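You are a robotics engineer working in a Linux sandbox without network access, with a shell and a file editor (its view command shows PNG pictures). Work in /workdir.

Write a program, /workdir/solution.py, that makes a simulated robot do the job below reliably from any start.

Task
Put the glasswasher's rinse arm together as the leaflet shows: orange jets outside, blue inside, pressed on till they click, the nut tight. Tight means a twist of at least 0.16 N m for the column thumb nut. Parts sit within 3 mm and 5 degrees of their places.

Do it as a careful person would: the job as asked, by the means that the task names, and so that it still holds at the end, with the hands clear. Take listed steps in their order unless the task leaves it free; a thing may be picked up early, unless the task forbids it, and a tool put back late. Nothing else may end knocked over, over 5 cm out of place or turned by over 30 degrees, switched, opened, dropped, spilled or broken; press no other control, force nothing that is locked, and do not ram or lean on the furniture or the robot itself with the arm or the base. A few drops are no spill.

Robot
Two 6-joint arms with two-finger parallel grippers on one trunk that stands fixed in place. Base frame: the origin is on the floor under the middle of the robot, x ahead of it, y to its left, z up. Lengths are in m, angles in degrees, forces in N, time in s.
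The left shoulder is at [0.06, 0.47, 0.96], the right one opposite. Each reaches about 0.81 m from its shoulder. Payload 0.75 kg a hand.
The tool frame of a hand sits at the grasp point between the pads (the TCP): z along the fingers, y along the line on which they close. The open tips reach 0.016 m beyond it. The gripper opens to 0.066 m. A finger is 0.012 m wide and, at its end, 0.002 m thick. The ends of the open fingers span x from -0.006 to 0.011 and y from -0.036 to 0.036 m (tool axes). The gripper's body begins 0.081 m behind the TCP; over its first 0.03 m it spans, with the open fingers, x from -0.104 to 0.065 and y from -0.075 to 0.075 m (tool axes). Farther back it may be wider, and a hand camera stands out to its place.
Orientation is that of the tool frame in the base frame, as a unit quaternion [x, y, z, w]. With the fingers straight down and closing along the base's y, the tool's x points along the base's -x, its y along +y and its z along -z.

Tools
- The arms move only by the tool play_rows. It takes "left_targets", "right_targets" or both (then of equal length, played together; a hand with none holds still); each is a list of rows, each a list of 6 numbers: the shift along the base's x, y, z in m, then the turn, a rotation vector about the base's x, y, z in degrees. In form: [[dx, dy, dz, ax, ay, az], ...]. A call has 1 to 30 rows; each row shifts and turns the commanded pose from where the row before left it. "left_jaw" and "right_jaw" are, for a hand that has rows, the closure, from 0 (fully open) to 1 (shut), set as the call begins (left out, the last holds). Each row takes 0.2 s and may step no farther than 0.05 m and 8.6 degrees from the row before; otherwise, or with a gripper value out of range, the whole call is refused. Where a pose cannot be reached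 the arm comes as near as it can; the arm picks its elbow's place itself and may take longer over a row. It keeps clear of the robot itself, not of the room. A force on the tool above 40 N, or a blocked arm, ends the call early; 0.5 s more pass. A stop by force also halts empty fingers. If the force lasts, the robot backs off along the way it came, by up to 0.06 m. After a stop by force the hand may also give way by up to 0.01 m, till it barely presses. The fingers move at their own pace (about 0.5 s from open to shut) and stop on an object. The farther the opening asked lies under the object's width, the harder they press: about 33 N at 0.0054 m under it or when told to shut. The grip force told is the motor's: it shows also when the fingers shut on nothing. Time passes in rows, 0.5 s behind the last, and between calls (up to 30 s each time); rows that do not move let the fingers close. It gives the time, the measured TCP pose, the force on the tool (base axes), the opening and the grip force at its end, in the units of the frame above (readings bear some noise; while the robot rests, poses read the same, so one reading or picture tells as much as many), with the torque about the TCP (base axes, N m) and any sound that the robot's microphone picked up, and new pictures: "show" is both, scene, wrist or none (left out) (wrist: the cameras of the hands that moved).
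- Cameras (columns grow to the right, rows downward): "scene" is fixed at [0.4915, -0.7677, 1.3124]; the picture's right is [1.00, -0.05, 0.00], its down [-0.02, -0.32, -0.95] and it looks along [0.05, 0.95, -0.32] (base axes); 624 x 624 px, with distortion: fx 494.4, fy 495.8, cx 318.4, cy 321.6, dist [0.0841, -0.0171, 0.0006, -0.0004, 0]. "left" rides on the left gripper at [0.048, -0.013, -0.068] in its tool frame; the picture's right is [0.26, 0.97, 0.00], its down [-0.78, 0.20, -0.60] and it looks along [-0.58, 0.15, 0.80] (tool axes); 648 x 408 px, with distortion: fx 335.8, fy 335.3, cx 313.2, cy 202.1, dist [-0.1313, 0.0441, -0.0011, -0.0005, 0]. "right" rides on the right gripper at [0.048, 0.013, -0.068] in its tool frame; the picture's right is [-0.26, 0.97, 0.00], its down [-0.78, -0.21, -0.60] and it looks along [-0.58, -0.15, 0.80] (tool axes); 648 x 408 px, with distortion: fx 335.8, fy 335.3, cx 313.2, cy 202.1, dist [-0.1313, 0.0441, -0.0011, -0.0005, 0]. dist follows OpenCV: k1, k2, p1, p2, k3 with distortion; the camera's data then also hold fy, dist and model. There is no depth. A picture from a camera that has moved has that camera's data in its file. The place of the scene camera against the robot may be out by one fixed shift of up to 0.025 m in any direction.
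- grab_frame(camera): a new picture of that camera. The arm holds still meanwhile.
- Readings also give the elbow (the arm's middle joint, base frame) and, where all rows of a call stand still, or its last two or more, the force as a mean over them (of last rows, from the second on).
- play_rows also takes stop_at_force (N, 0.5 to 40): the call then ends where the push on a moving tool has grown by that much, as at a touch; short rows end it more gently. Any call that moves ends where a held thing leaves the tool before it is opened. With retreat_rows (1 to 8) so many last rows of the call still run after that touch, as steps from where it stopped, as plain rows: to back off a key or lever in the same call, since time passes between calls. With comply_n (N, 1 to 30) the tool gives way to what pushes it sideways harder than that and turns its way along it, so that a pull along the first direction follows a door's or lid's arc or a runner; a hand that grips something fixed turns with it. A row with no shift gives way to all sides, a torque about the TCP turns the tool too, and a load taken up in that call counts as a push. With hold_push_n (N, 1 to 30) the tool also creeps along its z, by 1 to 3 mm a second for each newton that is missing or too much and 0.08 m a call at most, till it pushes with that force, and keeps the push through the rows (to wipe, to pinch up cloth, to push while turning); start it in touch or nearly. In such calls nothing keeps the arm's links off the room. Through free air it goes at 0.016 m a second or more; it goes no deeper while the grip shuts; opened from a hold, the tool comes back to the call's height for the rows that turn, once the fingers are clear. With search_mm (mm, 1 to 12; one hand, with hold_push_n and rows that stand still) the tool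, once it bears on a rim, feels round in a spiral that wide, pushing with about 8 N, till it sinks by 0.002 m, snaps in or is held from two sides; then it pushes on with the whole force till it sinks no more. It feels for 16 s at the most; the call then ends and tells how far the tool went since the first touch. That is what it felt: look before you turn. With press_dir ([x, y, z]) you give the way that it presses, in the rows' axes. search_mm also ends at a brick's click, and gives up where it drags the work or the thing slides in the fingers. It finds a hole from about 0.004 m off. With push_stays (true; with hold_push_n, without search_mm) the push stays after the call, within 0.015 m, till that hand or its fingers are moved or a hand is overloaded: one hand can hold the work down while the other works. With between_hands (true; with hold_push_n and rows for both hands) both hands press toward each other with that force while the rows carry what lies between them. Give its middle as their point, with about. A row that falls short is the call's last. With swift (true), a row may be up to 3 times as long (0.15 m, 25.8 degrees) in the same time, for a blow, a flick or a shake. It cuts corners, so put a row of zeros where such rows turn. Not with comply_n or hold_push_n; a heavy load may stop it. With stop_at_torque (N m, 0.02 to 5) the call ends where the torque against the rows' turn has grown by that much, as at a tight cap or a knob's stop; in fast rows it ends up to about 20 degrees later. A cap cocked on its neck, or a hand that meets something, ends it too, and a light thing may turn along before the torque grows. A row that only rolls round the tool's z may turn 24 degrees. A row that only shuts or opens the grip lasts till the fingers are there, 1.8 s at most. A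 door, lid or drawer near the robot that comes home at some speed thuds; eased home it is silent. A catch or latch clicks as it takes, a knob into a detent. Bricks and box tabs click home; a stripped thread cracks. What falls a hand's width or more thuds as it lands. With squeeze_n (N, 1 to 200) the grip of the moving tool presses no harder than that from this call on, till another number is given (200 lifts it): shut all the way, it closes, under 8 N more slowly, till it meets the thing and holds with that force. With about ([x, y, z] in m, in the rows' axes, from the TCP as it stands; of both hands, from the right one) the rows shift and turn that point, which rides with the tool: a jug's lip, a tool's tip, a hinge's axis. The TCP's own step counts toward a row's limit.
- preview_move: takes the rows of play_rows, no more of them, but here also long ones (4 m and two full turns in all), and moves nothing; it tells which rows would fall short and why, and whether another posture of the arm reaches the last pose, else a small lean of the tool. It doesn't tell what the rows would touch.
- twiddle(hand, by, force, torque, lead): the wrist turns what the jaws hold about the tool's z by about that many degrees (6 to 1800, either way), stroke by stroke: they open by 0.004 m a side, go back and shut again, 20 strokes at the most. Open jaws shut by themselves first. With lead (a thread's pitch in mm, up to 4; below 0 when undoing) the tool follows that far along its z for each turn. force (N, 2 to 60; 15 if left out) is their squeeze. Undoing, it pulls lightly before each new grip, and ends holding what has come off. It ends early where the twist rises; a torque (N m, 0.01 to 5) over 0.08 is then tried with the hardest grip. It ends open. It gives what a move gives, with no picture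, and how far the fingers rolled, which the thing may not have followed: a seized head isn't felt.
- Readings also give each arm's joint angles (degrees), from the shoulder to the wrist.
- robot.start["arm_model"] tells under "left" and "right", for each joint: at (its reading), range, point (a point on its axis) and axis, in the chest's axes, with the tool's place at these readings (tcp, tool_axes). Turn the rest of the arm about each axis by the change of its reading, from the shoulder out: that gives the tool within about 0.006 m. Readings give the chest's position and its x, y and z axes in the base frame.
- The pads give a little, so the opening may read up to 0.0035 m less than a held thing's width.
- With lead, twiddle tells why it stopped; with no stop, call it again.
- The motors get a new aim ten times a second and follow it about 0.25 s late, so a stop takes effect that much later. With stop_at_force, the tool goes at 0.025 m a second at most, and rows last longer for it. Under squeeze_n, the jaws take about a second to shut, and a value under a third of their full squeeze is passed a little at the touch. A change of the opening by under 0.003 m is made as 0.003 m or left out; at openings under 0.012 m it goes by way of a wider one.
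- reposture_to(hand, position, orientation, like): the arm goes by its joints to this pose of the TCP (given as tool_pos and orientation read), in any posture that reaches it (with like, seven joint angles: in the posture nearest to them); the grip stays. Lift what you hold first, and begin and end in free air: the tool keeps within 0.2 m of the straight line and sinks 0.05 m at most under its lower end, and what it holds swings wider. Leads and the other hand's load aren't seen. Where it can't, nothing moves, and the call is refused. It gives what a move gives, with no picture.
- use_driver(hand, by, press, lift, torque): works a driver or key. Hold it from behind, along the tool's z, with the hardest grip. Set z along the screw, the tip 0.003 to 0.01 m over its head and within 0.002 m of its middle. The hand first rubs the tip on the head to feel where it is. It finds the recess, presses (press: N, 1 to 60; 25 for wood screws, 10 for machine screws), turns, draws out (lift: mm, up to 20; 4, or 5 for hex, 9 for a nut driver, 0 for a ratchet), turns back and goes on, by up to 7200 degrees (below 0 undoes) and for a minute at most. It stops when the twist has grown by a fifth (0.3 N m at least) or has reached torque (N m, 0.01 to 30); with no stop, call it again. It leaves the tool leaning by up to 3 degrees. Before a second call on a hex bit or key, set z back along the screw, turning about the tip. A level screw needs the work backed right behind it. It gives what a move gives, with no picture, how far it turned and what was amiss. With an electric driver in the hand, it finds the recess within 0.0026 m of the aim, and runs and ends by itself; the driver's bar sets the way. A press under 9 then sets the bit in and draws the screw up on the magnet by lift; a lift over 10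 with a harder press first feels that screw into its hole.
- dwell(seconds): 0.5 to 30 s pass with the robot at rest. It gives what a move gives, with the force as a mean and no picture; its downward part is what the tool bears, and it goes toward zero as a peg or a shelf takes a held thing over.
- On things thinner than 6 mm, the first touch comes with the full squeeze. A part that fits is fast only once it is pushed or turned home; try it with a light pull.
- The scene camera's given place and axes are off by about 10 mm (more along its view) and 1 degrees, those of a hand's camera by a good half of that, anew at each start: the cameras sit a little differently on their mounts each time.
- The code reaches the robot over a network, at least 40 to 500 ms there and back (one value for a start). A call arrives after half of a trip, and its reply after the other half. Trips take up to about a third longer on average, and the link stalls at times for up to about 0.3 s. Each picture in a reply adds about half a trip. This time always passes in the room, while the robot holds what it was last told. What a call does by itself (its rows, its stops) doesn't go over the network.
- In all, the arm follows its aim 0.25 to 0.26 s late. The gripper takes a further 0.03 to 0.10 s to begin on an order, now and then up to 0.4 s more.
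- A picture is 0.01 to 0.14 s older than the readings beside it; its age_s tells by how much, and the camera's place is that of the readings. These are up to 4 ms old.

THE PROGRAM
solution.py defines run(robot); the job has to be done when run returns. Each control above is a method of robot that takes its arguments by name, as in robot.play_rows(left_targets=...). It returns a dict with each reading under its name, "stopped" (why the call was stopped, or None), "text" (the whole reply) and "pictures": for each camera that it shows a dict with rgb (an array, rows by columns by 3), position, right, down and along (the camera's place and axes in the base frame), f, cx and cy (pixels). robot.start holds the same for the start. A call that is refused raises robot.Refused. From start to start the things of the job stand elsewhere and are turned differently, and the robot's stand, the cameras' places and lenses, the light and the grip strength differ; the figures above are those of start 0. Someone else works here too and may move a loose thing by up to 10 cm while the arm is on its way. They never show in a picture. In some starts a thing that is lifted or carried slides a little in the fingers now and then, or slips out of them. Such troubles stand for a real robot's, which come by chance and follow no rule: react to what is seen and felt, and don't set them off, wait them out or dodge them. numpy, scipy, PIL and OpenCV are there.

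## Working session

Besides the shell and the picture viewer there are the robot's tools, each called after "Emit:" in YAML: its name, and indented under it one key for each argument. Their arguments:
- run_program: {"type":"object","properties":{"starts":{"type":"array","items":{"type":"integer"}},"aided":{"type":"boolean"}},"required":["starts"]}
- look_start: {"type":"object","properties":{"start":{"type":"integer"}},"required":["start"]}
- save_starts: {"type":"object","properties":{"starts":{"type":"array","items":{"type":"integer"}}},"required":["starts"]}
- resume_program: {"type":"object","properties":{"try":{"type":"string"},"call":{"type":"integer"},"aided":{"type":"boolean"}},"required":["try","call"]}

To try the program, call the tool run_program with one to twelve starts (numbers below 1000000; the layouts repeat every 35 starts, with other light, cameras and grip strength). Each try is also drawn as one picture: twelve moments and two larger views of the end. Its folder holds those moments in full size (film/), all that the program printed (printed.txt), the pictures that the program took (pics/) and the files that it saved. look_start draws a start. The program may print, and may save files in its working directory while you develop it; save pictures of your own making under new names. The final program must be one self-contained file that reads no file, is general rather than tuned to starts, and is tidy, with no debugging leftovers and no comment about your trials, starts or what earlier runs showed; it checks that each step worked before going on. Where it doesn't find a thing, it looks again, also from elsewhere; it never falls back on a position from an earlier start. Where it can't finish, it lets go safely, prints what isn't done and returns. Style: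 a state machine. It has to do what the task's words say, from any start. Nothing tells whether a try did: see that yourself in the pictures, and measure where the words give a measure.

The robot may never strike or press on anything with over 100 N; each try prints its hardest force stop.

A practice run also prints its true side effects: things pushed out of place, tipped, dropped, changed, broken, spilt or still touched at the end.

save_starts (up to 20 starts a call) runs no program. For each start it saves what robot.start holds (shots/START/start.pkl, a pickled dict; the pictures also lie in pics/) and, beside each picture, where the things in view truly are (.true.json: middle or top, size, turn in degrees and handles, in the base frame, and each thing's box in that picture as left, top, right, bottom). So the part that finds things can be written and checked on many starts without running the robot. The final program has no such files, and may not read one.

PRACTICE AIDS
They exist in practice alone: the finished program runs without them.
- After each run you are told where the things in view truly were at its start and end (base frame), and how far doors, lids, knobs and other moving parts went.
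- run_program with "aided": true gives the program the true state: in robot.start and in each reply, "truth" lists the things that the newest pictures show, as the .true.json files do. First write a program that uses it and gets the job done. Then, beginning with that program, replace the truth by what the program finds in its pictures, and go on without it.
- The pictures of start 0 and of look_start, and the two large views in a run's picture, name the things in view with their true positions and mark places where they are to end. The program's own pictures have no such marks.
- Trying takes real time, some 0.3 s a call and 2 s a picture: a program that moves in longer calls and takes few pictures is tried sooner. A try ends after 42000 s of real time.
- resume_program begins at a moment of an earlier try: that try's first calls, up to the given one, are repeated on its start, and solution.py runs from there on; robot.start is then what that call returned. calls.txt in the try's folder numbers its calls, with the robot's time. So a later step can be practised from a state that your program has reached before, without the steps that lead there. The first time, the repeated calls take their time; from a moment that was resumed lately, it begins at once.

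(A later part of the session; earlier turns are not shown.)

```bash
cd /workdir && head -c 29000 src/90_job*
```

```text
# ------------------------------------------------------------------ the job

PECKS = np.array([(0, 0, 0), (0, 0, 0), (1.3, 0, 0), (-1.3, 0, 0), (0, 1.3, 0), (0, -1.3, 0)]) * MM
STIRS = (1.2 * MM, 2.2 * MM)
ARM_PLAY = 1.5 * DEG
PRESS_POINT = np.array([3.4, 0, 15.7]) * MM
TIGHT_TWIST = 0.26
MOST_SETBACKS = 8
MOST_STEPS = 500


def aligned(tool, hold, axis, place):
    """The tool's pose, turned as little as need be, that has the held part at a place and along an axis."""
    axes = turn_onto((tool @ hold)[:3, 2], axis) @ tool[:3, :3]
    return frame(axes, place - axes @ hold[:3, 3])


def squared(shape, hold):
    """A part's pose in the tool frame, once the closing pads have brought it to the middle and squared it up."""
    axis = hold[:3, 2]
    axes = turn_onto(axis, axis * ([0, 1, 0] if abs(axis[1]) > 0.7 else [1, 0, 1])) @ hold[:3, :3]
    middle = UP * 0.016 * (shape is ARM)
    hold = frame(axes, carry(hold, middle) * [1, 0, 1] - axes @ middle)
    return hold @ FLIP if GRIPS[shape].flips and hold[2, 2] > 0 else hold


def fit_to_mount(load):
    """Whether a part is held so that it can go onto its seat, the fingertips staying clear of what is under it."""
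    shape, hold = load.part.shape, load.hold
    tips = carry(inverse(hold), np.vstack(both_fingers(FINGER_TIP, load.opening)))
    if shape is NUT and abs(hold[0, 3]) > 2.2 * MM:
        return False
    return bool(GRIPS[shape].mountable(hold, (4 if shape is NUT else 8) * DEG)) and tips[:, 2].min() > shape.low - 2 * MM


class Job(Mover):
    """The state machine. Each state is a method that returns the next state, or None at the end."""

    def __init__(self, robot):
        super().__init__(Rig(robot))
        self.hands = list(self.rig.hands.values())
        self.part = self.hand = self.planner = self.choice = None
        self.surveys = self.inspections = 0

    # ---- getting to know the place

    def survey(self):
        """Both cameras look over the board; their pictures calibrate the arms and show where the parts lie."""
        self.surveys += 1
        if self.surveys > 3:
            return self.finish
        views = []
        for hand in self.hands:
            self.rig.take_command(hand)
        for pair in SURVEY:
            tools = [frame(attitude(*np.radians(p[3:])), p[:3] + UP * 0.01 * (self.surveys - 1)) for p in pair]
            goals = {hand: hand.joints_for(tool) for hand, tool in zip(self.hands, tools)}
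            paths = {hand: hand.path_by_joints(q) for hand, q in goals.items() if not np.isnan(q).any()}
            if paths and self.rig.follow(paths, rest=2, look=True):
                views += [self.rig.view(hand) for hand in paths]
        misfit, matches = calibrate(self.hands, views) if len(views) >= 12 else (math.inf, 0)
        board = Board.find(views) if misfit < 2.5 and matches > 100 else None
        if board is None:
            for hand in self.hands:
                hand.set_errors(np.zeros(15))
            return self.survey
        scene = self.scene = Scene(self.hands, board)
        for part in sorted(scene.parts, key=lambda part: -part.shape.radius * (part.shape is not NUT)):
            find_again(part, views, scene)
        scene.lay_ground(clutter_heights(views, board, scene.things()))
        return self.choose

    def choose(self):
        """Turns to the next part in the leaflet's order; of two jets alike, to the easier one."""
        scene = self.scene
        todo = [part for part in scene.parts if not part.done]
        if not todo:
            return self.inspect
        alike = [part for part in todo if part.name == todo[0].name and part.pose is not None and not part.mounted]
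        self.part = todo[0]
        if len(alike) > 1 and not self.part.mounted:
            self.part = min(alike, key=lambda part: scene.planner(part).pick(part.pose, roughly=True).cost)
        if self.part.mounted:
            return self.verify
        if self.part.pose is None:
            return self.seek
        return self.stand_column if self.part is scene.column else self.look_closely

    def look_at(self, point, distance, earlier=(), hands=None, near=None):
        """A view of a point by an empty hand, in a list; an empty list if there is no way to see it."""
        obstacles, eyes = self.scene.obstacles(), [view.eye for view in earlier]
        empty = [hand for hand in self.hands if not hand.load]
        hand, q = look_pose(hands or empty, obstacles, point, distance, eyes, near)
        if hand is None:
            hand, q = look_pose(empty, obstacles, point, distance + 0.05, eyes)
        if hand is None:
            return []
        self.hand = hand
        return [self.travel(hand, q, look=True, opening=FULL_OPENING)]

    def seek(self):
        """Looks for a part that isn't where it was: round that place first, then all over the board and beside it."""
        part, scene = self.part, self.scene
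        sweep = carry(scene.board.pose, [(x, y, 0) for x in (-0.28, -0.14, 0, 0.14, 0.3) for y in (-0.12, 0.06)])
        if part.pose is not None:
            last = part.pose[:3, 3] * [1, 1, 0] + UP * BOARD
            sweep = [last, last, last] + sorted(sweep, key=lambda point: np.linalg.norm(point - last))
        part.pose, views = None, []
        for point in sweep:
            views += self.look_at(point, WIDE, views)
            if views and find_again(part, views[-4:], scene):
                return self.choose
        part.setbacks += 2
        raise Setback(f'the {part.name} is nowhere to be seen')

    def look_closely(self):
        part, scene = self.part, self.scene
        choice = scene.planner(part, roughly=True).pick(part.pose, roughly=True)
        near = choice.hand.joints_for(hover_over(choice.tool)) if np.isfinite(choice.cost) else None
        views = self.look_at(middle_of(part), CLOSE, hands=None if near is None else [choice.hand], near=near)
        if not (views and find_again(part, views, scene)):
            views += self.look_at(middle_of(part), CLOSE + 0.03, views)
            if not (views and find_again(part, views, scene)):
                return self.seek
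        return self.pick

    # ---- taking and carrying

    def grasp(self, choice):
        """Closes the fingers on the current part; False if it isn't as expected from near."""
        part, hand = self.part, choice.hand
        self.hand = hand
        view = self.travel(hand, hand.joints_for(hover_over(choice.tool)), look=True, opening=choice.opening)
        fit = fit_from_near(part, view, self.scene)
        if fit.score < 0.45:
            return False
        tool = fit.pose @ inverse(part.pose) @ choice.tool
        part.pose = fit.pose
        point = choice.hold[:3, 3] * (part.shape not in (ARM, COLUMN))
        self.glide(hand, shifted(tool, UP * 9 * MM))
        self.settle(hand, shifted(tool, UP * 9 * MM), 1.5 * MM, point, 3 * MM)
        self.glide(hand, tool, 0.025, free=False)
        self.settle(hand, tool, 0.8 * MM, point, 1.6 * MM, 3)
        hold = inverse(hand.pose) @ part.pose
        self.set_jaws(hand, 0)
        if abs(hand.opening - choice.width + 1.2 * MM) > (9 if part.shape is COLUMN else 2.2) * MM:
            raise Setback(f'the fingers missed the {part.name}')
        if part.shape is not COLUMN:
            hand.load = Load(part, squared(part.shape, hold), hand.opening)
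        return True

    def release(self, opening, rise):
        """Lets go and draws the hand up; returns its view from there."""
        hand = self.hand
        hand.load = None
        self.set_jaws(hand, opening)
        return self.follow(hand, hand.path_up(rise), look=True)

    def stand_column(self):
        """The column is too heavy to lift. If it overhangs the board or stands too far off, it is slid."""
        column, scene = self.part, self.scene
        views = self.look_at(middle_of(column), CLOSE + 0.04, hands=self.hands[:1])
        if not (views and find_again(column, views, scene)):
            return self.seek
        stand = scene.best_stand()
        shift = (stand - column.pose[:3, 3]) * [1, 1, 0]
        if np.linalg.norm(shift) < 12 * MM or column.moves >= 3:
            column.pose = frame(None, column.pose[:3, 3])
            column.done = True
            return self.choose
        column.moves += 1
        choice = plan_slide(self.hands, scene.obstacles(column), column.pose, shift)
        if not np.isfinite(choice.cost) or not self.grasp(choice):
            raise Setback('the column could not be gripped')
        hand, boss = self.hand, UP * 0.028
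        goal = shifted(hand.pose, stand + boss - carry(column.pose, boss))
        self.glide(hand, goal, 0.03, free=False)
        self.settle(hand, goal, 4 * MM, slack=4 * MM, tries=3)
        self.relax(hand)
        column.pose = frame(None, stand + (hand.pose - goal)[:3, 3] * [1, 1, 0])
        self.release(FULL_OPENING, 0.06)
        return self.stand_column

    def pick(self):
        part = self.part
        self.planner = self.scene.planner(part)
        choice = self.planner.pick(part.pose)
        if not np.isfinite(choice.cost):
            raise Setback(f'no hand can take the {part.name} where it lies')
        if not self.grasp(choice):
            raise Setback(f'the {part.name} is not where it was')
        hand = self.hand
        self.glide(hand, shifted(hand.pose, UP * 10 * MM))
        fit_in_hand(hand.load, self.glide(hand, hover_over(choice.tool), look=True))
        return self.carry

    def carry(self):
        """Decides, by how the part lies in the hand, whether it goes onto its seat or is laid down first."""
        part, load = self.part, self.hand.load
        self.choice = self.planner.place(self.hand, load.hold, load.opening + 1.2 * MM, fit_to_mount(load))
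        if self.choice is None or not np.isfinite(self.choice.cost):
            raise Setback(f'there is no place to bring the {part.name}')
        if self.choice.seat is None:
            return self.lay_down
        return {JET: self.set_jet, NUT: self.set_nut}.get(part.shape, self.thread_on)

    def lay_down(self):
        part, hand, choice = self.part, self.hand, self.choice
        stage, load = choice.tool @ choice.hold, hand.load
        fit_in_hand(load, self.travel(hand, hand.joints_for(hover_over(choice.tool)), look=True))
        tool = aligned(choice.tool, load.hold, stage[:3, 2], stage[:3, 3])
        self.glide(hand, shifted(tool, UP * 9 * MM))
        self.lower(hand, tool, (3 * MM, -1.5 * MM), load.hold[:3, 3])
        part.pose = plain(part.shape, self.scene.board.rest(part.shape, hand.pose @ load.hold))
        self.release(choice.opening + 4 * MM, 0.035)
        part.moves += 1
        if part.moves > 3:
            raise Setback(f'the {part.name} keeps lying awkwardly')
        return self.look_closely if self.scene.column.done else self.choose

    def look_over_seat(self, tool, seat):
        """Holds the part beside and above its seat and brings both up to date.

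        Returns the view, and the state to go on with if the part can't be mounted as planned.
        """
        part, hand, scene = self.part, self.hand, self.scene
        view = self.travel(hand, hand.joints_for(seat.lookout(hand, tool, part.shape)), look=True)
        fit_in_hand(hand.load, view)
        if not fit_assembly(view, scene):
            return view, self.find_seat
        pose = tool @ hand.load.hold
        astray = np.linalg.norm((pose - scene.seat_of(part.shape, seat.spigot))[:2, 3])
        if astray < 15 * MM and fit_to_mount(hand.load) and tilt_of(pose) < 12 * DEG:
            return view, None
        return view, self.replan

    def replan(self):
        self.part.plans += 1
        if self.part.plans % 3 == 0:
            raise Setback(f'the {self.part.name} does not line up with its seat')
        self.planner = self.scene.planner(self.part)
        return self.carry

    def find_seat(self):
        """Looks for the column with the other hand, since it isn't seen where it was."""
        scene, holder, views = self.scene, self.hand, []
        bare = len(scene.stack()) == 1
        while not views or not (find_again(scene.column, views, scene) if bare else fit_assembly(views[-1], scene, 0.11)):
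            view = self.look_at(middle_of(scene.column), WIDE, views) if len(views) < 3 else []
            if not view:
                raise Setback('the column is not where it was')
            views += view
        self.hand = holder
        if bare and np.linalg.norm((scene.best_stand() - scene.column.pose[:3, 3])[:2]) > 20 * MM:
            scene.column.done, scene.column.moves = False, 0
            return self.put_aside
        return self.replan

    # ---- mounting

    def thread_on(self):
        """Slides the ring, the arm or the collar down the column."""
        part, hand, choice = self.part, self.hand, self.choice
        _, instead = self.look_over_seat(choice.tool, choice.seat)
        if instead:
            return instead
        hold, slide = hand.load.hold, choice.seat.slide
        point = hold[:3, 3]
        tool = aligned(choice.tool, hold, UP, self.scene.seat_of(part.shape)[:3, 3])
        self.glide(hand, shifted(tool, UP * (slide + 7 * MM)))
        self.settle(hand, shifted(tool, UP * (slide + 7 * MM)), 1 * MM, point, 3 * MM)
        heights = np.r_[np.arange(slide - 7 * MM, 3 * MM, -8 * MM), -1 * MM]
        if self.lower(hand, tool, heights, point, STIRS) > max(slide - 24 * MM, 4.5 * MM):
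            self.glide(hand, shifted(tool, UP * (slide + 10 * MM)), free=False)
            raise Setback(f'the {part.name} caught on the stud')
        self.relax(hand)
        part.pose = hand.pose @ hold
        self.scene.mount(part)
        return functools.partial(self.verify, self.release(choice.opening, 0.045))

    def set_jet(self):
        """Puts a jet over its spigot and presses it on."""
        part, hand, scene, choice = self.part, self.hand, self.scene, self.choice
        x, tool, seat = choice.seat.spigot, choice.tool, choice.seat
        for attempt, peck in enumerate(PECKS):
            view, instead = self.look_over_seat(tool, seat)
            if instead:
                return instead
            sighted = sight_spigot(view, scene, x)
            place = scene.seat_of(JET, x)[:3, 3] if sighted is None else sighted
            hold, outward = hand.load.hold, level(scene.yaw) * np.sign(x)
            point = hold[:3, 3]
            tool = aligned(tool, hold, UP + outward * ARM_PLAY, place + outward * 0.4 * MM + peck)
            if sighted is None and attempt == 0:
                continue
            above = shifted(tool, UP * (seat.slide + 6 * MM))
            self.glide(hand, shifted(above, UP * 6 * MM))
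            self.glide(hand, above, 0.025)
            self.settle(hand, above, 0.6 * MM, point, 3 * MM)
            sunk = -abs(x) * ARM_PLAY
            heights = np.arange(seat.slide - 3 * MM, sunk - 8 * MM, -4 * MM)
            if self.lower(hand, tool, heights, point) < sunk + 5 * MM:
                scene.mount(part, x)
                part.clicked = self.press(point, outward)
                return functools.partial(self.verify, self.release(choice.opening, 0.03))
            self.glide(hand, shifted(above, UP * 6 * MM), free=False)
        raise Setback(f'the {part.name} would not go over its spigot')

    def press(self, point, outward):
        """Presses ever harder on the jet till it clicks. Far out the push leans inward, lest the column tip."""
        hand, clicks = self.hand, self.rig.clicks
        outer = abs(self.part.spigot) > 0.1
        start, top = hand.q + hand.middle + hand.sense * LAG_HALF_BAND, None
        for force in range(9, 31, 3):
            push = -force * UP - outward * outer * 0.6 * max(0, force - 10)
            self.send(hand, [start + self.pushing(hand, push, point)], rest=2)
            height = carry(hand.pose, point)[2]
            top = height if top is None else top
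            if self.rig.clicks > clicks or height < top - 7 * MM:
                break
        self.send(hand, [start])
        self.relax(hand)
        return self.rig.clicks > clicks

    def press_home(self):
        """Presses with shut fingertips on a jet that sits on its spigot but has not clicked."""
        part, scene = self.part, self.scene
        tip = carry(part.pose, UP * JET.high)
        choice = plan_touch(self.hands, scene.obstacles(part), tip, PRESS_POINT)
        if not np.isfinite(choice.cost):
            raise Setback(f'no hand can press on the {part.name}')
        hand = self.hand = choice.hand
        view = self.travel(hand, hand.joints_for(hover_over(choice.tool)), look=True, opening=0.04)
        if not fit_assembly(view, scene):
            raise Setback('the rinse arm is not where it was')
        tool = shifted(choice.tool, carry(part.pose, UP * JET.high) - tip)
        self.set_jaws(hand, 0)
        self.glide(hand, shifted(tool, UP * 7 * MM))
        self.settle(hand, shifted(tool, UP * 7 * MM), 1 * MM, PRESS_POINT)
        self.lower(hand, tool, np.arange(0, -21, -4) * MM, PRESS_POINT)
        part.clicked = self.press(PRESS_POINT, level(scene.yaw) * np.sign(part.spigot))
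        self.glide(hand, hover_over(tool), free=False)
        if not part.clicked:
            raise Setback(f'the {part.name} has not clicked')
        return self.verify

    def set_nut(self):
        """Sets the nut on the stud and gives it its first turn before letting go."""
        part, hand, choice = self.part, self.hand, self.choice
        for peck in PECKS:
            _, instead = self.look_over_seat(choice.tool, choice.seat)
            if instead:
                return instead
            point, slide = hand.load.hold[:3, 3], choice.seat.slide
            axes = attitude(heading(-choice.tool[:3, 0]))
            tool = frame(axes, self.scene.seat_of(NUT)[:3, 3] + 0.8 * peck - axes @ point)
            above = shifted(tool, UP * (slide + 5 * MM))
            self.glide(hand, shifted(above, UP * 6 * MM))
            self.glide(hand, above, 0.025)
            self.settle(hand, above, 0.5 * MM, point)
            if self.lower(hand, tool, np.array([2, -2, -5]) * MM, point) < 2.5 * MM:
                self.roll(hand, STROKE[1])
                self.relax(hand)
                before = hand.pose
                self.glide(hand, shifted(before, UP * 6 * MM), 0.025, free=False)
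                if hand.pose[2, 3] < before[2, 3] + 3 * MM:
                    self.relax(hand)
                    part.turned = STROKE[1] - STROKE[0]
                    self.scene.mount(part)
                    part.pose = plain(NUT, hand.pose @ hand.load.hold)
                    hand.load = None
                    return self.screw_nut
            self.glide(hand, shifted(above, UP * 8 * MM), free=False)
        raise Setback('the thumb nut would not start on its thread')

    def regrip_nut(self, squeeze, push):
        """Opens, rolls back and grips the nut anew from straight above; returns the command without the push."""
        nut, hand = self.part, self.hand
        self.set_jaws(hand, 0.043)
        view = self.roll(hand, STROKE[0], look=True)
        fit = Fit(NUT, nut.pose, freedom(1.5 * MM, rise=0.7 * MM), [view], reaches=(8, 5, 3, 3))
        if fit.score < 0.4:
            raise Setback('the thumb nut is not where it was')
        nut.pose = fit.pose
        self.settle(hand, frame(attitude(heading(-hand.pose[:3, 0])), nut.pose[:3, 3] + UP * 5 * MM), 0.8 * MM, slack=2 * MM)
        self.set_jaws(hand, 0, squeeze)
        if abs(hand.opening - 0.0286) > 2.5 * MM:
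            raise Setback('the fingers missed the thumb nut')
        free = hand.command.copy()
        self.send(hand, [free + self.pushing(hand, -push * UP)])
        return free

    def screw_nut(self):
        """Runs the nut down stroke by stroke; near its seat in short turns, till the twist says that it is tight."""
        nut, hand = self.part, self.hand
        idle, rising = [], False
        while not nut.clicked:
            travel = nut.turned / (2 * math.pi) * THREAD_PITCH
            if travel > NUT_TRAVEL + 5 * MM:
                nut.turned = 0
                raise Setback('the thumb nut does not come tight')
            far = travel < NUT_TRAVEL - 4 * MM
            free = self.regrip_nut(*((15, 4) if far else (200, 10)))
            start = hand.q[5]
            while hand.command[5] < STROKE[1] - DEG and not nut.clicked:
                self.roll(hand, min(STROKE[1], hand.command[5] + (110 if far else 7 if rising else 20) * DEG))
                twist = -hand.torques[5] - min(np.median(idle + [0.05]), 0.12)
                if twist > 0.75 * TIGHT_TWIST:
                    self.send(hand, [])
                    twist = (twist - hand.torques[5] - min(np.median(idle + [0.05]), 0.12)) / 2
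                rising |= twist > 0.08 and not far
                idle += [] if rising else [-hand.torques[5]]
                nut.clicked = twist > TIGHT_TWIST
            nut.turned += hand.q[5] - start
            nut.pose = shifted(nut.pose, -UP * THREAD_PITCH * (hand.q[5] - start) / (2 * math.pi))
            self.send(hand, [np.r_[free[:5], hand.q[5]]])
        return functools.partial(self.verify, self.release(0.05, 0.04))

    # ---- checking

    def verify(self, view=None):
        """Makes sure that the part is on its seat; takes it as loose again if it isn't seen there from any side."""
        part, scene = self.part, self.scene
        views, located = [view] if view else [], False
        for attempt in range(4):
            if attempt or not views:
                views += self.look_at(middle_of(part), CLOSE + 0.02 * attempt, views)
            if not views or not fit_assembly(views[-1], scene):
                continue
            located = True
            if seen_in_place(part, views[-1], scene):
                if part.shape in (JET, NUT) and not part.clicked:
                    return self.press_home if part.shape is JET else self.reach_nut
                part.done = True
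                return self.choose
        if located or not part.clicked:
            part.mounted, part.clicked, part.turned = False, False, 0
        raise Setback(f'the {part.name} is not seen on its seat')

    def reach_nut(self):
        """Comes back over a nut that is on its thread but not yet tight."""
        nut = self.part
        tools = np.array([frame(attitude(yaw), nut.pose[:3, 3] + UP * 0.04) for yaw in TURNS])
        options = [(hand, q) for hand in self.hands for q in hand.joints_for(tools) if not np.isnan(q).any()]
        if not options:
            raise Setback('no hand can turn the thumb nut')
        hand, q = min(options, key=lambda option: abs(option[1][5] - STROKE[0]) + posture_costs(option[1]))
        self.hand = hand
        fit_assembly(self.travel(hand, q, look=True, opening=0.05), self.scene)
        self.glide(hand, frame(hand.pose_at(q)[:3, :3], nut.pose[:3, 3] + UP * 7 * MM), 0.04)
        return self.screw_nut

    def inspect(self):
        """A last look at the whole: whatever is missing from it is taken up again."""
        scene = self.scene
        self.inspections += 1
        doubted = [part for part in scene.parts if part.shape in (JET, NUT)]
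        for view in self.look_at(middle_of(scene.arm), WIDE):
            if fit_assembly(view, scene):
                doubted = [part for part in doubted if not seen_in_place(part, view, scene)]
        if not doubted or self.inspections > 2:
            return self.finish
        for part in doubted:
            part.done = False
        return self.choose

    def recover(self, setback):
        """Gets the hand into free air and goes on from what is then known, or gives up on a part that keeps failing."""
        print(f'Setback: {setback}.')
        part, hand, scene = self.part, self.hand, self.scene
        part.setbacks += 1
        holder = next((hand for hand in self.hands if hand.load), None)
        if holder and (part.mounted or holder.opening < holder.load.opening - 4 * MM):
            self.lose_load(holder)
            holder = None
        if hand is not None:
            self.draw_off(hand)
        if holder:
            self.hand = holder
            return self.put_aside if part.setbacks % 2 == 0 or part.setbacks >= MOST_SETBACKS else self.carry
        if part.pose is not None and part not in scene.stack():
            part.pose = plain(part.shape, scene.board.rest(part.shape, part.pose))
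        return self.finish if part.setbacks >= MOST_SETBACKS else self.choose

    def lose_load(self, hand):
        """Notes where the part left the hand. Right over a seat, it may well have landed on that."""
        part = self.part
        if not part.mounted:
            part.pose = hand.pose @ hand.load.hold
            for seat in self.scene.seats(part):
                if np.linalg.norm((seat.pose - part.pose)[:2, 3]) < 8 * MM:
                    self.scene.mount(part, seat.spigot)
        hand.load = None

    def put_aside(self):
        """Lays the load down, so that it can be taken anew."""
        load, scene = self.hand.load, self.scene
        self.planner = scene.planner(self.part, roughly=True)
        self.choice = self.planner.place(self.hand, load.hold, load.opening + 1.2 * MM, may_mount=False)
        if self.choice is None or not np.isfinite(self.choice.cost) or self.part.setbacks > MOST_SETBACKS + 1:
            return self.finish
        return self.lay_down

    def finish(self):
        """Lets go of what is held, takes both hands clear and says what isn't done."""
        if self.scene is None:
            print('Not done: the parts board was not found, so nothing is put together.')
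            return None
        for hand in self.hands:
            for move in (self.set_down, self.park):
                try:
                    move(hand)
                except Setback as setback:
                    print(f'While clearing off: {setback}.')
        missing = [part.name for part in self.scene.parts if not part.done]
        print('Not done: ' + ', '.join(missing) + '.' if missing else 'The rinse arm is put together.')
        return None


def run(robot):
    job = Job(robot)
    state = job.survey
    for _ in range(MOST_STEPS):
        try:
            state = state()
        except Setback as setback:
            state = functools.partial(job.recover, setback)
        if state is None:
            return
    job.finish()
```

```bash
cd /workdir && cat src/50_shapes* && cat dev/trace.py dev/lg.sh dev/replay.py dev/build.py
```

```text
# ------------------------------------------------------------------ the parts' shapes

SOFT = 'soft'
SIGHT_STEPS = np.r_[0.6, 1.2, 2, 3, 4.5, 6, 8, 10:50:3, 50:130:6] * MM


class Turned:
    """A round piece, from the (radius, height) corners of its section in mm, bottom first and outside second.

    A soft corner shows as an edge only where it is part of the outline.
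    """

    def __init__(self, corners):
        self.corners = np.array([c[:2] for c in corners], float) * MM
        self.soft = [len(c) > 2 for c in corners]
        self.outward = unit(np.roll(self.corners, -1, 0) - self.corners)[:, ::-1] * [1, -1]
        self.rims = [self.rim(r, z, int(np.clip(r / (0.4 * MM), 10, 56))) for r, z in self.corners]
        self.cell = 0.1 * MM
        self.first = np.array([0, self.corners[:, 1].min()]) - 8 * self.cell
        cells = np.round((self.corners - self.first) / self.cell).astype(np.int32)
        cells[self.corners[:, 0] == 0, 0] = 0
        section = cv2.fillPoly(np.zeros(cells.max(0)[::-1] + 9, np.uint8), [cells], 1)
        self.core = cv2.erode(section, np.ones((5, 5))) > 0
        self.chunks = [np.vstack([self.rim(*corner, 24)[0] for corner in pair])
                       for pair in zip(self.corners, self.corners[1:]) if pair[1][1] > pair[0][1]]

    def contains(self, p):
        column = np.minimum((np.hypot(p[..., 0], p[..., 1]) - self.first[0]) / self.cell, self.core.shape[1] - 1)
        row = np.clip((p[..., 2] - self.first[1]) / self.cell, 0, self.core.shape[0] - 1)
        return self.core[row.astype(int), column.astype(int)]

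    def rim(self, radius, height, count):
        angles = (np.arange(count) + 0.5) * 2 * math.pi / count
        c, s = np.cos(angles), np.sin(angles)
        return np.c_[radius * c, radius * s, np.full(count, height)], np.c_[-s, c, 0 * c]

    def edges(self, eye):
        """Points and tangents along the rims and along the flanks as seen from the eye."""
        found = []
        ex, ey, ez = eye
        for k, ((radius, height), (points, tangents)) in enumerate(zip(self.corners, self.rims)):
            keep = np.full(len(points), radius > 0)
            if self.soft[k]:
                out = tangents[:, 1] * ex - tangents[:, 0] * ey - radius
                before, after = (out * n[0] + (ez - height) * n[1] for n in self.outward[[k - 1, k]])
                keep &= before * after < 0
            found.append((points[keep], tangents[keep]))
        for (r0, z0), (r1, z1) in zip(self.corners, self.corners[1:]):
            if z1 - z0 < 2 * MM:
                continue
            cosine = (r0 + (r1 - r0) / (z1 - z0) * (ez - z0)) / max(math.hypot(ex, ey), 1e-6)
            for sign in (-1, 1) if abs(cosine) < 1 else ():
                out = level(math.atan2(ey, ex) + sign * math.acos(cosine))
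                found.append(line_points(out * r0 + UP * z0, out * r1 + UP * z1, 2 * MM))
        return found


class Bar:
    """A flat piece, from the corners of its convex outline and its bottom and top, all in mm."""

    def __init__(self, outline, low, high):
        self.outline, self.low, self.high = np.array(outline, float) * MM, low * MM, high * MM
        self.outward = unit(np.roll(self.outline, -1, 0) - self.outline)[:, ::-1] * [1, -1]
        self.lines = [line_points(np.r_[a, z], np.r_[b, z], 5 * MM) for z in (self.low, self.high)
                      for a, b in zip(self.outline, np.roll(self.outline, -1, 0))]
        points = np.vstack([points for points, _ in self.lines])
        middles = np.linspace(-1, 1, 19)[1::2] * points[:, 0].max()
        self.chunks = [points[np.abs(points[:, 0] - x) < 0.7 * (middles[1] - middles[0])] for x in middles]

    def contains(self, points):
        beyond = points[..., :2] @ self.outward.T - (self.outward * self.outline).sum(1)
        return np.maximum(beyond.max(-1), np.maximum(self.low - points[..., 2], points[..., 2] - self.high)) < -0.3 * MM

    def edges(self, eye):
        return self.lines


class Placed:
    """A piece at some offset from its shape's origin."""

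    def __init__(self, piece, offset):
        self.piece, self.offset = piece, np.array(offset)
        self.chunks = [chunk + offset for chunk in piece.chunks]

    def contains(self, points):
        return self.piece.contains(points - self.offset)

    def edges(self, eye):
        return [(points + self.offset, tangents) for points, tangents in self.piece.edges(eye - self.offset)]


def line_points(a, b, spacing):
    count = int(np.clip(np.linalg.norm(b - a) / spacing, 2, 60))
    return a + ((np.arange(count) + 0.5) / count)[:, None] * (b - a), np.tile(unit(b - a), (count, 1))


class Shape:
    """A part's pieces, with z along its axis. Its chunks are convex sets of points that together cover it."""

    def __init__(self, *pieces):
        self.pieces = pieces
        self.chunks = [chunk for piece in pieces for chunk in piece.chunks]
        self.skin = np.vstack(self.chunks)
        self.box = self.skin.min(0), self.skin.max(0)
        self.low, self.high = self.box[0][2], self.box[1][2]
        self.radius = np.hypot(self.skin[:, 0], self.skin[:, 1]).max()

    def hides(self, points, eye):
        """Which of these points (in the part's axes) the part hides from the eye."""
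        along = points[:, None] + unit(eye - points)[:, None] * SIGHT_STEPS[:, None]
        near = np.all((along > self.box[0]) & (along < self.box[1]), -1)
        if near.any():
            near[near] = np.any([piece.contains(along[near]) for piece in self.pieces], 0)
        return near.any(1)

    def edges(self, eye):
        return [np.vstack(column) for column in zip(*(edge for piece in self.pieces for edge in piece.edges(eye)))]

    def draw(self, mask, pose, view):
        for chunk in self.chunks:
            outline = cv2.convexHull(np.round(8 * view.project(carry(pose, chunk))).astype(np.int32))
            cv2.fillConvexPoly(mask, outline, 1, shift=3)
        return mask


def washer(radius, bore, height):
    return Shape(Turned([(bore, -height / 2), (radius, -height / 2), (radius, height / 2), (bore, height / 2)]))


COLUMN = Shape(Turned([(0, 0), (63.8, 0, SOFT), (63.6, 11, SOFT), (61.9, 14), (26, 14), (20, 21, SOFT), (20, 35),
                       (7.3, 36, SOFT), (7.3, 81, SOFT), (4, 85.5, SOFT), (4, 95, SOFT), (3.1, 96), (0, 96)]))
RING = washer(17, 7.45, 11.4)
COLLAR = washer(12.9, 7.5, 9.7)
NUT = Shape(Turned([(4.3, -7.5), (10, -7.5), (10, -3.4, SOFT), (14.8, -3.4), (14.8, 7.5), (4.3, 7.5)]))
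JET = Shape(Turned([(0, 0), (4.2, 0, SOFT), (4.2, -10), (7.9, -10), (8.1, 5, SOFT), (5, 10), (1.4, 10),
                    (1.4, 9.5, SOFT), (0, 9.5)]))
SPIGOTS = (-0.125, -0.065, 0.065, 0.125)
HUB = Turned([(8, 0, SOFT), (20.6, 0), (20.6, 26), (8, 26)])
BAR = Bar([(-145.5, -7.5), (-137, -13.5), (137, -13.5), (145.5, -7.5),
           (145.5, 7.5), (137, 13.5), (-137, 13.5), (-145.5, 7.5)], 0.8, 17.4)
SPIGOT = Turned([(0, 17.4), (3.9, 17.4, SOFT), (3.9, 25.2, SOFT), (2.5, 27, SOFT), (1.5, 27), (1.5, 26.5, SOFT), (0, 26.5)])
ARM = Shape(HUB, BAR, *(Placed(SPIGOT, (x, 0, 0)) for x in SPIGOTS))


# ------------------------------------------------------------------ fitting a shape to pictures

def freedom(shift, tilt=0.0, turn=0.0, rise=None, axes=np.eye(3)):
    """The spreads of a pose along and about some axes, as columns of steps: sideways, tilting, turning, rising."""
    spreads = [shift, shift, shift if rise is None else rise, tilt, tilt, turn]
    return (np.kron(np.eye(2), axes) * spreads)[:, np.nonzero(spreads)[0]]


def seen_edges(shape, pose, view, others=()):
    """The shape's edges that the view shows: their points (part axes), pixels and normals in the picture."""
    eye = carry(inverse(pose), view.eye)
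    points, tangents = shape.edges(eye)
    uv = view.project(carry(pose, points))
    keep = view.inside(uv, 3) & (sample(view.hidden, uv) == 0)
    keep[keep] = ~shape.hides(points[keep], eye)
    for other, other_pose in others:
        if np.linalg.norm((other_pose - pose)[:2, 3]) < shape.radius + other.radius + 0.05:
            into = inverse(other_pose)
            keep[keep] = ~other.hides(carry(into @ pose, points[keep]), carry(into, view.eye))
    points, uv = points[keep], uv[keep]
    return points, uv, unit(view.project(carry(pose, points + 1e-4 * tangents[keep])) - uv)[:, ::-1] * [-1, 1]


def slide(shape, guess, views, radius, others=(), plane=np.eye(3)[:2]):
    """The guess, slid in a plane by up to radius to where its edges best match the pictures, and how well."""
    pitch = 2.5 * min(np.linalg.norm(v.eye - guess[:3, 3]) / v.focal[0] for v in views)
    line = np.arange(-round(radius / pitch), round(radius / pitch) + 1) * pitch
    shifts = np.array([(x, y) for x in line for y in line if math.hypot(x, y) <= radius + pitch]) @ plane
    scores, count = np.zeros(len(shifts)), 1
    for view in views:
        points, uv, normals = seen_edges(shape, guess, view, others)
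        keep = slice(None, None, len(points) // 120 + 1)
        doubled = np.c_[normals[keep, 0] ** 2 - normals[keep, 1] ** 2, 2 * normals[keep, 0] * normals[keep, 1]]
        count += len(doubled)
        if len(points):
            moved = view.project(carry(guess, points[keep]).astype(np.float32) + shifts[:, None].astype(np.float32))
            scores += ((sample(view.grain, moved) * doubled).sum(2) * view.inside(moved)).sum(1) / 1000
    best = (scores - np.linalg.norm(shifts, axis=1) / radius).argmax()
    return shifted(guess, shifts[best]), scores[best] / count ** 0.7


class Fit:
    """A shape's pose that best matches the edges in some views, starting from a guess with given freedom."""

    def __init__(self, shape, guess, free, views, others=(), reaches=(12, 8, 5, 3, 3)):
        self.shape, self.guess, self.free, self.views, self.others = shape, guess, free, views, others
        self.x = np.zeros(free.shape[1])
        self.score, self.count, self.doubt = 0.0, 0, np.full(6, np.inf)
        for reach in reaches:
            if not self.improve(reach):
                return
        self.judge()

    @property
    def pose(self):
        return nudged(self.guess, self.free @ self.x)

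    def matches(self, reach):
        pose = self.pose
        for view in self.views:
            points, uv, normals = seen_edges(self.shape, pose, view, self.others)
            if len(points):
                offsets, strengths = nearest_edges(edge_strengths(view, uv, normals, reach + 1), 0.6 * reach)
                yield view, points, uv + offsets[:, None] * normals, normals, offsets, strengths

    def improve(self, reach):
        matches = list(self.matches(reach))
        if not matches:
            return False

        def misfits(x):
            pose = nudged(self.guess, self.free @ x)
            return np.concatenate([((view.project(carry(pose, points)) - found) * normals).sum(1)
                                   for view, points, found, normals, _, _ in matches])

        value, slopes = slopes_of(misfits, self.x, np.full(len(self.x), 1e-3))
        trust = np.concatenate([np.clip((m[5] - 3) / 15, 0, 1) for m in matches])
        scale, step = 0.25 * reach, np.zeros(len(self.x))
        for widen in (3, 2, 1.4, 1, 1):
            weights = trust / (1 + ((value + slopes @ step) / (scale * widen)) ** 2) ** 2 / (2 * scale) ** 2
            normal = slopes.T @ (slopes * weights[:, None]) + np.eye(len(step))
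            step = -np.linalg.solve(normal, slopes.T @ (weights * value) + self.x)
        self.x = self.x + step
        self.doubt = np.sqrt(np.diag(self.free @ np.linalg.inv(normal) @ self.free.T))
        return True

    def judge(self):
        """The score is the share of the shape's visible edges that the pictures bear out."""
        support = [np.clip((m[5] - 3) / 10, 0, 1) * np.exp(-0.5 * (m[4] / 1.2) ** 2) for m in self.matches(3)]
        self.count = sum(map(len, support))
        self.score = float(sum(s.sum() for s in support) / (self.count + 5))




# ================================================================== development tracing (never in the final file)
import os, sys, time, pickle, traceback
_LOG = None
_CPU = time.process_time()
def f1(v, n=1): return '[' + ' '.join(f'{x:.{n}f}' for x in np.ravel(v)) + ']'
def log(*a):
    global _LOG
    if _LOG is None: _LOG = open(os.environ.get('TRACELOG', 'log.txt'), 'w')
    print(*a, file=_LOG, flush=True)
NAMES = {COLUMN: 'col', ARM: 'arm', RING: 'ring', COLLAR: 'collar', JET: 'jet', NUT: 'nut'}
TRUE = {COLUMN: 'rinse column', ARM: 'rinse arm', RING: 'bearing ring', COLLAR: 'thrust collar', JET: 'rinse jet', NUT: 'column thumb nut'}
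class Rec:
    def __init__(s, robot):
        s.r = robot; s.start = robot.start; s.Refused = robot.Refused; s.n = 0; s.job = None
        s.f = None if getattr(robot, 'replaying', None) is True else open('log.pkl', 'wb'); s._w('start', {}, robot.start, 0)
    def _w(s, name, kw, r, dt):
        if s.f is None: return
        r = dict(r)
        if r.get('pictures'): r['pictures'] = {c: {**p, 'rgb': None} for c, p in r['pictures'].items()}
        pickle.dump((name, kw, r, dt), s.f); s.f.flush()
    def __getattr__(s, name):
        def f(**kw):
            t = time.time()
            try: r = getattr(s.r, name)(**kw)
            except s.Refused as e:
                log('REFUSED', name, e); s._w(name, kw, {'refused': str(e)}, 0); raise
            s.n += 1; s._w(name, kw, r, time.time() - t); return r
        return f
JOB = None
def overlay(view, items, S=400):
    uvs = [seen_edges(sh, T, view, [o for o in items if o[1] is not T])[1] for sh, T in items]
    a = uvs[0] if len(uvs[0]) else view.project(items[0][1][:3, 3])[None]
    c = (a.min(0) + a.max(0)) / 2; h = max(45, np.ptp(a, axis=0).max() * 0.62); k = S / (2 * h)
    im = cv2.warpAffine(view.rgb[:, :, ::-1], np.array([[k, 0, -(c[0] - h) * k], [0, k, -(c[1] - h) * k]]), (S, S), flags=cv2.INTER_CUBIC)
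    for uv, col in zip(uvs, [(255, 0, 255), (0, 255, 255)] * 9):
        for p in (uv - c + h) * k: cv2.circle(im, (int(round(p[0] * 4)), int(round(p[1] * 4))), 6, col, -1, 16, 2)
    return im
def shot(view, items, tag):
    os.makedirs('fit', exist_ok=True); im = overlay(view, items); t = f'{JOB.rig.robot.n} {tag}'
    cv2.putText(im, t, (4, 16), 0, 0.5, (0, 0, 0), 3); cv2.putText(im, t, (4, 16), 0, 0.5, (255, 255, 255), 1)
    cv2.imwrite(f'fit/{JOB.rig.robot.n:03d}_{tag.split()[0]}.jpg', im)
def pstr(T): return f1(T[:3, 3] * 1000) + f' t{tilt_of(T) / DEG:.1f}'
def truth(shape, near=None):
    ts = [t for t in JOB.rig.reply.get('truth') or [] if t['name'] == TRUE[shape]]
    if not ts: return ''
    t = min(ts, key=lambda t: np.linalg.norm(np.subtract(t['centre'], near if near is not None else 0)))
    return f"  TRUE {f1(np.array(t['centre']) * 1000, 0)} y{t['yaw']:.0f} t{t['tilt']}"
def hook(owner, name):
    def deco(after):
        get = (lambda: owner[name]) if isinstance(owner, dict) else (lambda: getattr(owner, name)); old = get()
        @functools.wraps(old)
        def new(*a, **k):
            r = old(*a, **k)
            try: after(r, *a, **k)
            except Exception: log('TRACE ERROR', traceback.format_exc())
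            return r
        owner.__setitem__(name, new) if isinstance(owner, dict) else setattr(owner, name, new)
    return deco
G = globals(); LASTFIT = []; FITS = []
@hook(Fit, '__init__')
def _(r, self, *a, **k): LASTFIT[:] = [self]; FITS[:] = FITS[-5:] + [self]
@hook(Rig, 'call')
def _(r, self, control, **k):
    who = [f.f_code.co_name for f in (sys._getframe(i) for i in range(2, 8))]; who = [w for w in who if w not in ('play', 'follow', 'new', 'send', 'take_route')]
    for h in self.hands.values():
        if h.side + '_targets' in k or k.get('hand') == h.side:
            log(f"  {self.robot.n} {r['clock']:.0f}s {h.side[0]} {who[0]:9s} r{len(k.get(h.side + '_targets', []))} {f1(h.pose[:3, 3] * 1000)} F{f1(h.force, 0)} w{h.opening * 1000:.1f}" + (f' q6 {h.q[5] / DEG:.0f} tau {h.torques[5]:.3f}' if who[0] == 'roll' else ''),
                r.get('stopped') or '', r.get('heard') or '', 'OUT OF REACH' * ('out of reach' in r['text']))
@hook(G, 'calibrate')
def _(r, hands, views): log('calib', r, *[f1(h.errors * np.r_[[57.3] * 6, [1000] * 6, [57.3] * 3]) for h in hands])
@hook(G, 'convincing')
def _(r, part, fit):
    if fit is not None: part.lastfit = fit
@hook(G, 'find_again')
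def _(r, part, views, scene):
    f = getattr(part, 'lastfit', None); part.lastfit = None
    log('     find', part.name, r, *([pstr(f.pose), f'h{heading(f.pose[:3, 0 if part.shape is ARM else 2]) / DEG:.0f} s{f.score:.2f} c{colour_share(part, f.pose, f.views):.2f}', truth(part.shape, f.pose[:3, 3])] if f else []))
    if f and len(views) < 8: shot(f.views[0], [(part.shape, f.pose)], f'find {f.score:.2f}')
@hook(G, 'fit_from_near')
def _(f, part, view, scene):
    log('     near', pstr(f.pose), 'd', f1(step_between(part.pose, f.pose) * np.r_[[1000] * 3, [57.3] * 3]), f's{f.score:.2f} n{f.count}', truth(part.shape, f.pose[:3, 3])); shot(view, [(part.shape, f.pose)], f'near {f.score:.2f}')
@hook(G, 'fit_in_hand')
def _(f, load, view):
    log('     held', f1(load.hold[:3, 3] * 1000), f'p{pitch_of(load.hold) / DEG:.1f} ay{load.hold[1, 2] * 57.3:.1f} taken', f1(load.taken[:3, 3] * 1000), f'p{pitch_of(load.taken) / DEG:.1f} s{f.score:.2f} n{f.count}', pstr(f.pose), truth(load.part.shape, f.pose[:3, 3])); shot(view, [(load.part.shape, f.pose)], f'held {f.score:.2f}')
@hook(G, 'fit_assembly')
def _(r, view, scene, radius=0):
    fs = [f for f in FITS if f.views[0] is view and f.shape not in NAMES][-3:]; f = max(fs, key=lambda f: f.score * f.count ** 0.3); FITS.clear()
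    log('     assembly', r, pstr(f.pose), f1(scene.column.pose[:3, 3] * 1000), f'y{heading(f.pose[:3, 0]) / DEG:.1f}', *[f's{g.score:.2f} n{g.count}' for g in fs], truth(COLUMN), truth(ARM) * scene.arm.mounted); shot(view, [(f.shape, f.pose)] + scene.things(*scene.stack()), f'asm {f.score:.2f}')
HOLES = []
@hook(G, 'black_hole')
def _(r, view, point, hidden): HOLES.append('-' if r is None else f1(r - view.project(point)))
@hook(G, 'sight_spigot')
def _(r, view, scene, x):
    log('     spigot', x, *HOLES, r is not None and f1(r * 1000) + ' d' + f1((r - scene.seat_of(JET, x)[:3, 3]) * 1000)); HOLES.clear()
@hook(Mover, 'stir')
def _(r, self, hand, tool, radius): log('     stirred', radius * 1000, f1((hand.pose - tool)[:3, 3] * 1000))
@hook(G, 'seen_in_place')
def _(r, part, view, scene):
    f = LASTFIT[0]; log('     inplace', part.name, r, 'd', f1((f.pose - part.pose)[:3, 3] * 1000), f's{f.score:.2f} n{f.count} c{colour_share(part, f.pose, [view]):.2f}', truth(part.shape, f.pose[:3, 3])); shot(view, [(part.shape, f.pose)], f'place{NAMES[part.shape]}{part.spigot or ""} {f.score:.2f}')
def cstr(c): return 'none' if c is None else f"{c.hand.side} cost {c.cost:.1f} hold p{pitch_of(c.hold) / DEG:.0f} at {f1((c.tool @ c.hold)[:3, 3] * 1000, 0)} yaw {heading(-c.tool[:3, 0]) / DEG:.0f} pitch {math.asin(-c.tool[2, 0]) / DEG:.0f} open {c.opening * 1000:.0f} q{f1(c.hand.joints_for(c.tool) / DEG, 0)} seat {c.seat and (c.seat.spigot or 'col')}"
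@hook(Planner, 'pick')
def _(c, self, pose, roughly=False):
    if not roughly: log('     PICK', cstr(c))
@hook(Planner, 'place')
def _(c, self, *a, **k): log('     PLACE', cstr(c))
@hook(Mover, 'settle')
def _(r, self, hand, tool, tolerance, point=(0, 0, 0), slack=0, tries=4): log('     settled', f1((carry(hand.pose, point) - carry(tool, point)) * 1000))
@hook(Mover, 'lower')
def _(r, self, hand, tool, heights, point, stirs=()): log('     lowered', f1((carry(hand.pose, point) - carry(tool, point)) * 1000), 'of', f1(np.array(heights) * 1000))
def run(robot):
    global JOB
    job = JOB = Job(Rec(robot)); state = job.survey; marks = []
    for _ in range(MOST_STEPS):
        if state is None: break
        name = getattr(state, 'func', state).__name__
        log(f"== {name} {job.part.name if job.part else ''} t={job.rig.reply['clock']:.0f} cpu={time.process_time() - _CPU:.0f}")
        try: state = state()
        except Setback as setback:
            log('!! SETBACK', setback); state = functools.partial(job.recover, setback)
        except Exception:
            log('!! CRASH', traceback.format_exc()); raise
        if job.rig.reply['clock'] > 1300: log('!! TOO LONG'); break
        if os.path.exists('/workdir/STOP'): log('!! STOP FILE'); break
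    import resource
    log('END', [p.name for p in job.scene.parts if not p.done] if job.scene else None, f"t={job.rig.reply['clock']:.0f} cpu={time.process_time() - _CPU:.0f} rss={resource.getrusage(0).ru_maxrss // 1000}")
#!/bin/bash
# lg.sh RUN from to : condensed log
cut -c1-190 runs/$1/log.txt | awk -v a=${2:-0} -v b=${3:-99999} '/^  [0-9]+ [0-9]+s /{n=$1} n>=a && n<=b' | grep -v -E "^  [0-9]+ [0-9]+s [lr] (travel|park|set_jaws|release|take_command|recover|settle|glide|relax|survey) .* w[0-9.]+ *$" | awk '{ if ($4=="roll") printf "%s:%s ", $(NF-2), $NF; else print }'
"""replay.py RUN [new] : feeds a run's recorded replies to its own (or the present) code; log -> /tmp/replay/log.txt"""
import glob,sys,os,pickle,cv2,importlib.util
def replies(run):
    f=open(f'{run}/log.pkl','rb'); pics={c:iter(sorted(glob.glob(f'{run}/pics/*_{c}.png'),key=lambda p:int(os.path.basename(p).split('_')[0]))) for c in ('left','right','scene')}
    while 1:
        try: e=pickle.load(f)
        except EOFError: return
        for c,p in (e[2].get('pictures') or {}).items(): p['file']=next(pics[c]); p['rgb']=cv2.imread(p['file'])[:,:,::-1].copy()
        yield e
class End(BaseException): pass
class Robot:
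    replaying=True
    class Refused(Exception): pass
    def __init__(s,run,upto=10**9): s.it=replies(run); s.start=next(s.it)[2]; s.n=0; s.upto=upto
    def __getattr__(s,name):
        def f(**kw):
            e=next(s.it,None); s.n+=1
            if e is None or s.n>s.upto: raise End
            if 'refused' in e[2]: s.n-=1; raise s.Refused(e[2]['refused'])
            return e[2]
        return f
def module(path):
    spec=importlib.util.spec_from_file_location('sol',path); m=importlib.util.module_from_spec(spec); sys.modules['sol']=m; spec.loader.exec_module(m); return m
def replay(run,upto=10**9,new=False,patch=None):
    run=os.path.abspath(run); m=module('/workdir/solution.py' if new else f'{run}/solution.py'); os.makedirs('/tmp/replay',exist_ok=True); os.chdir('/tmp/replay')
    if patch: patch(m)
    try: m.run(Robot(run,upto))
    except End: pass
    os.chdir('/workdir'); return m
if __name__=='__main__': replay(sys.argv[1],new='new' in sys.argv)
import glob,sys
src=''.join(open(f).read() for f in sorted(glob.glob('/workdir/src/*.py'))).rstrip()+'\n'
open('/workdir/dev/lib.py','w').write(src)
if 'final' in sys.argv: open('/workdir/solution.py','w').write(src)
if 'trace' in sys.argv: open('/workdir/solution.py','w').write(src+open('/workdir/dev/trace.py').read())
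```

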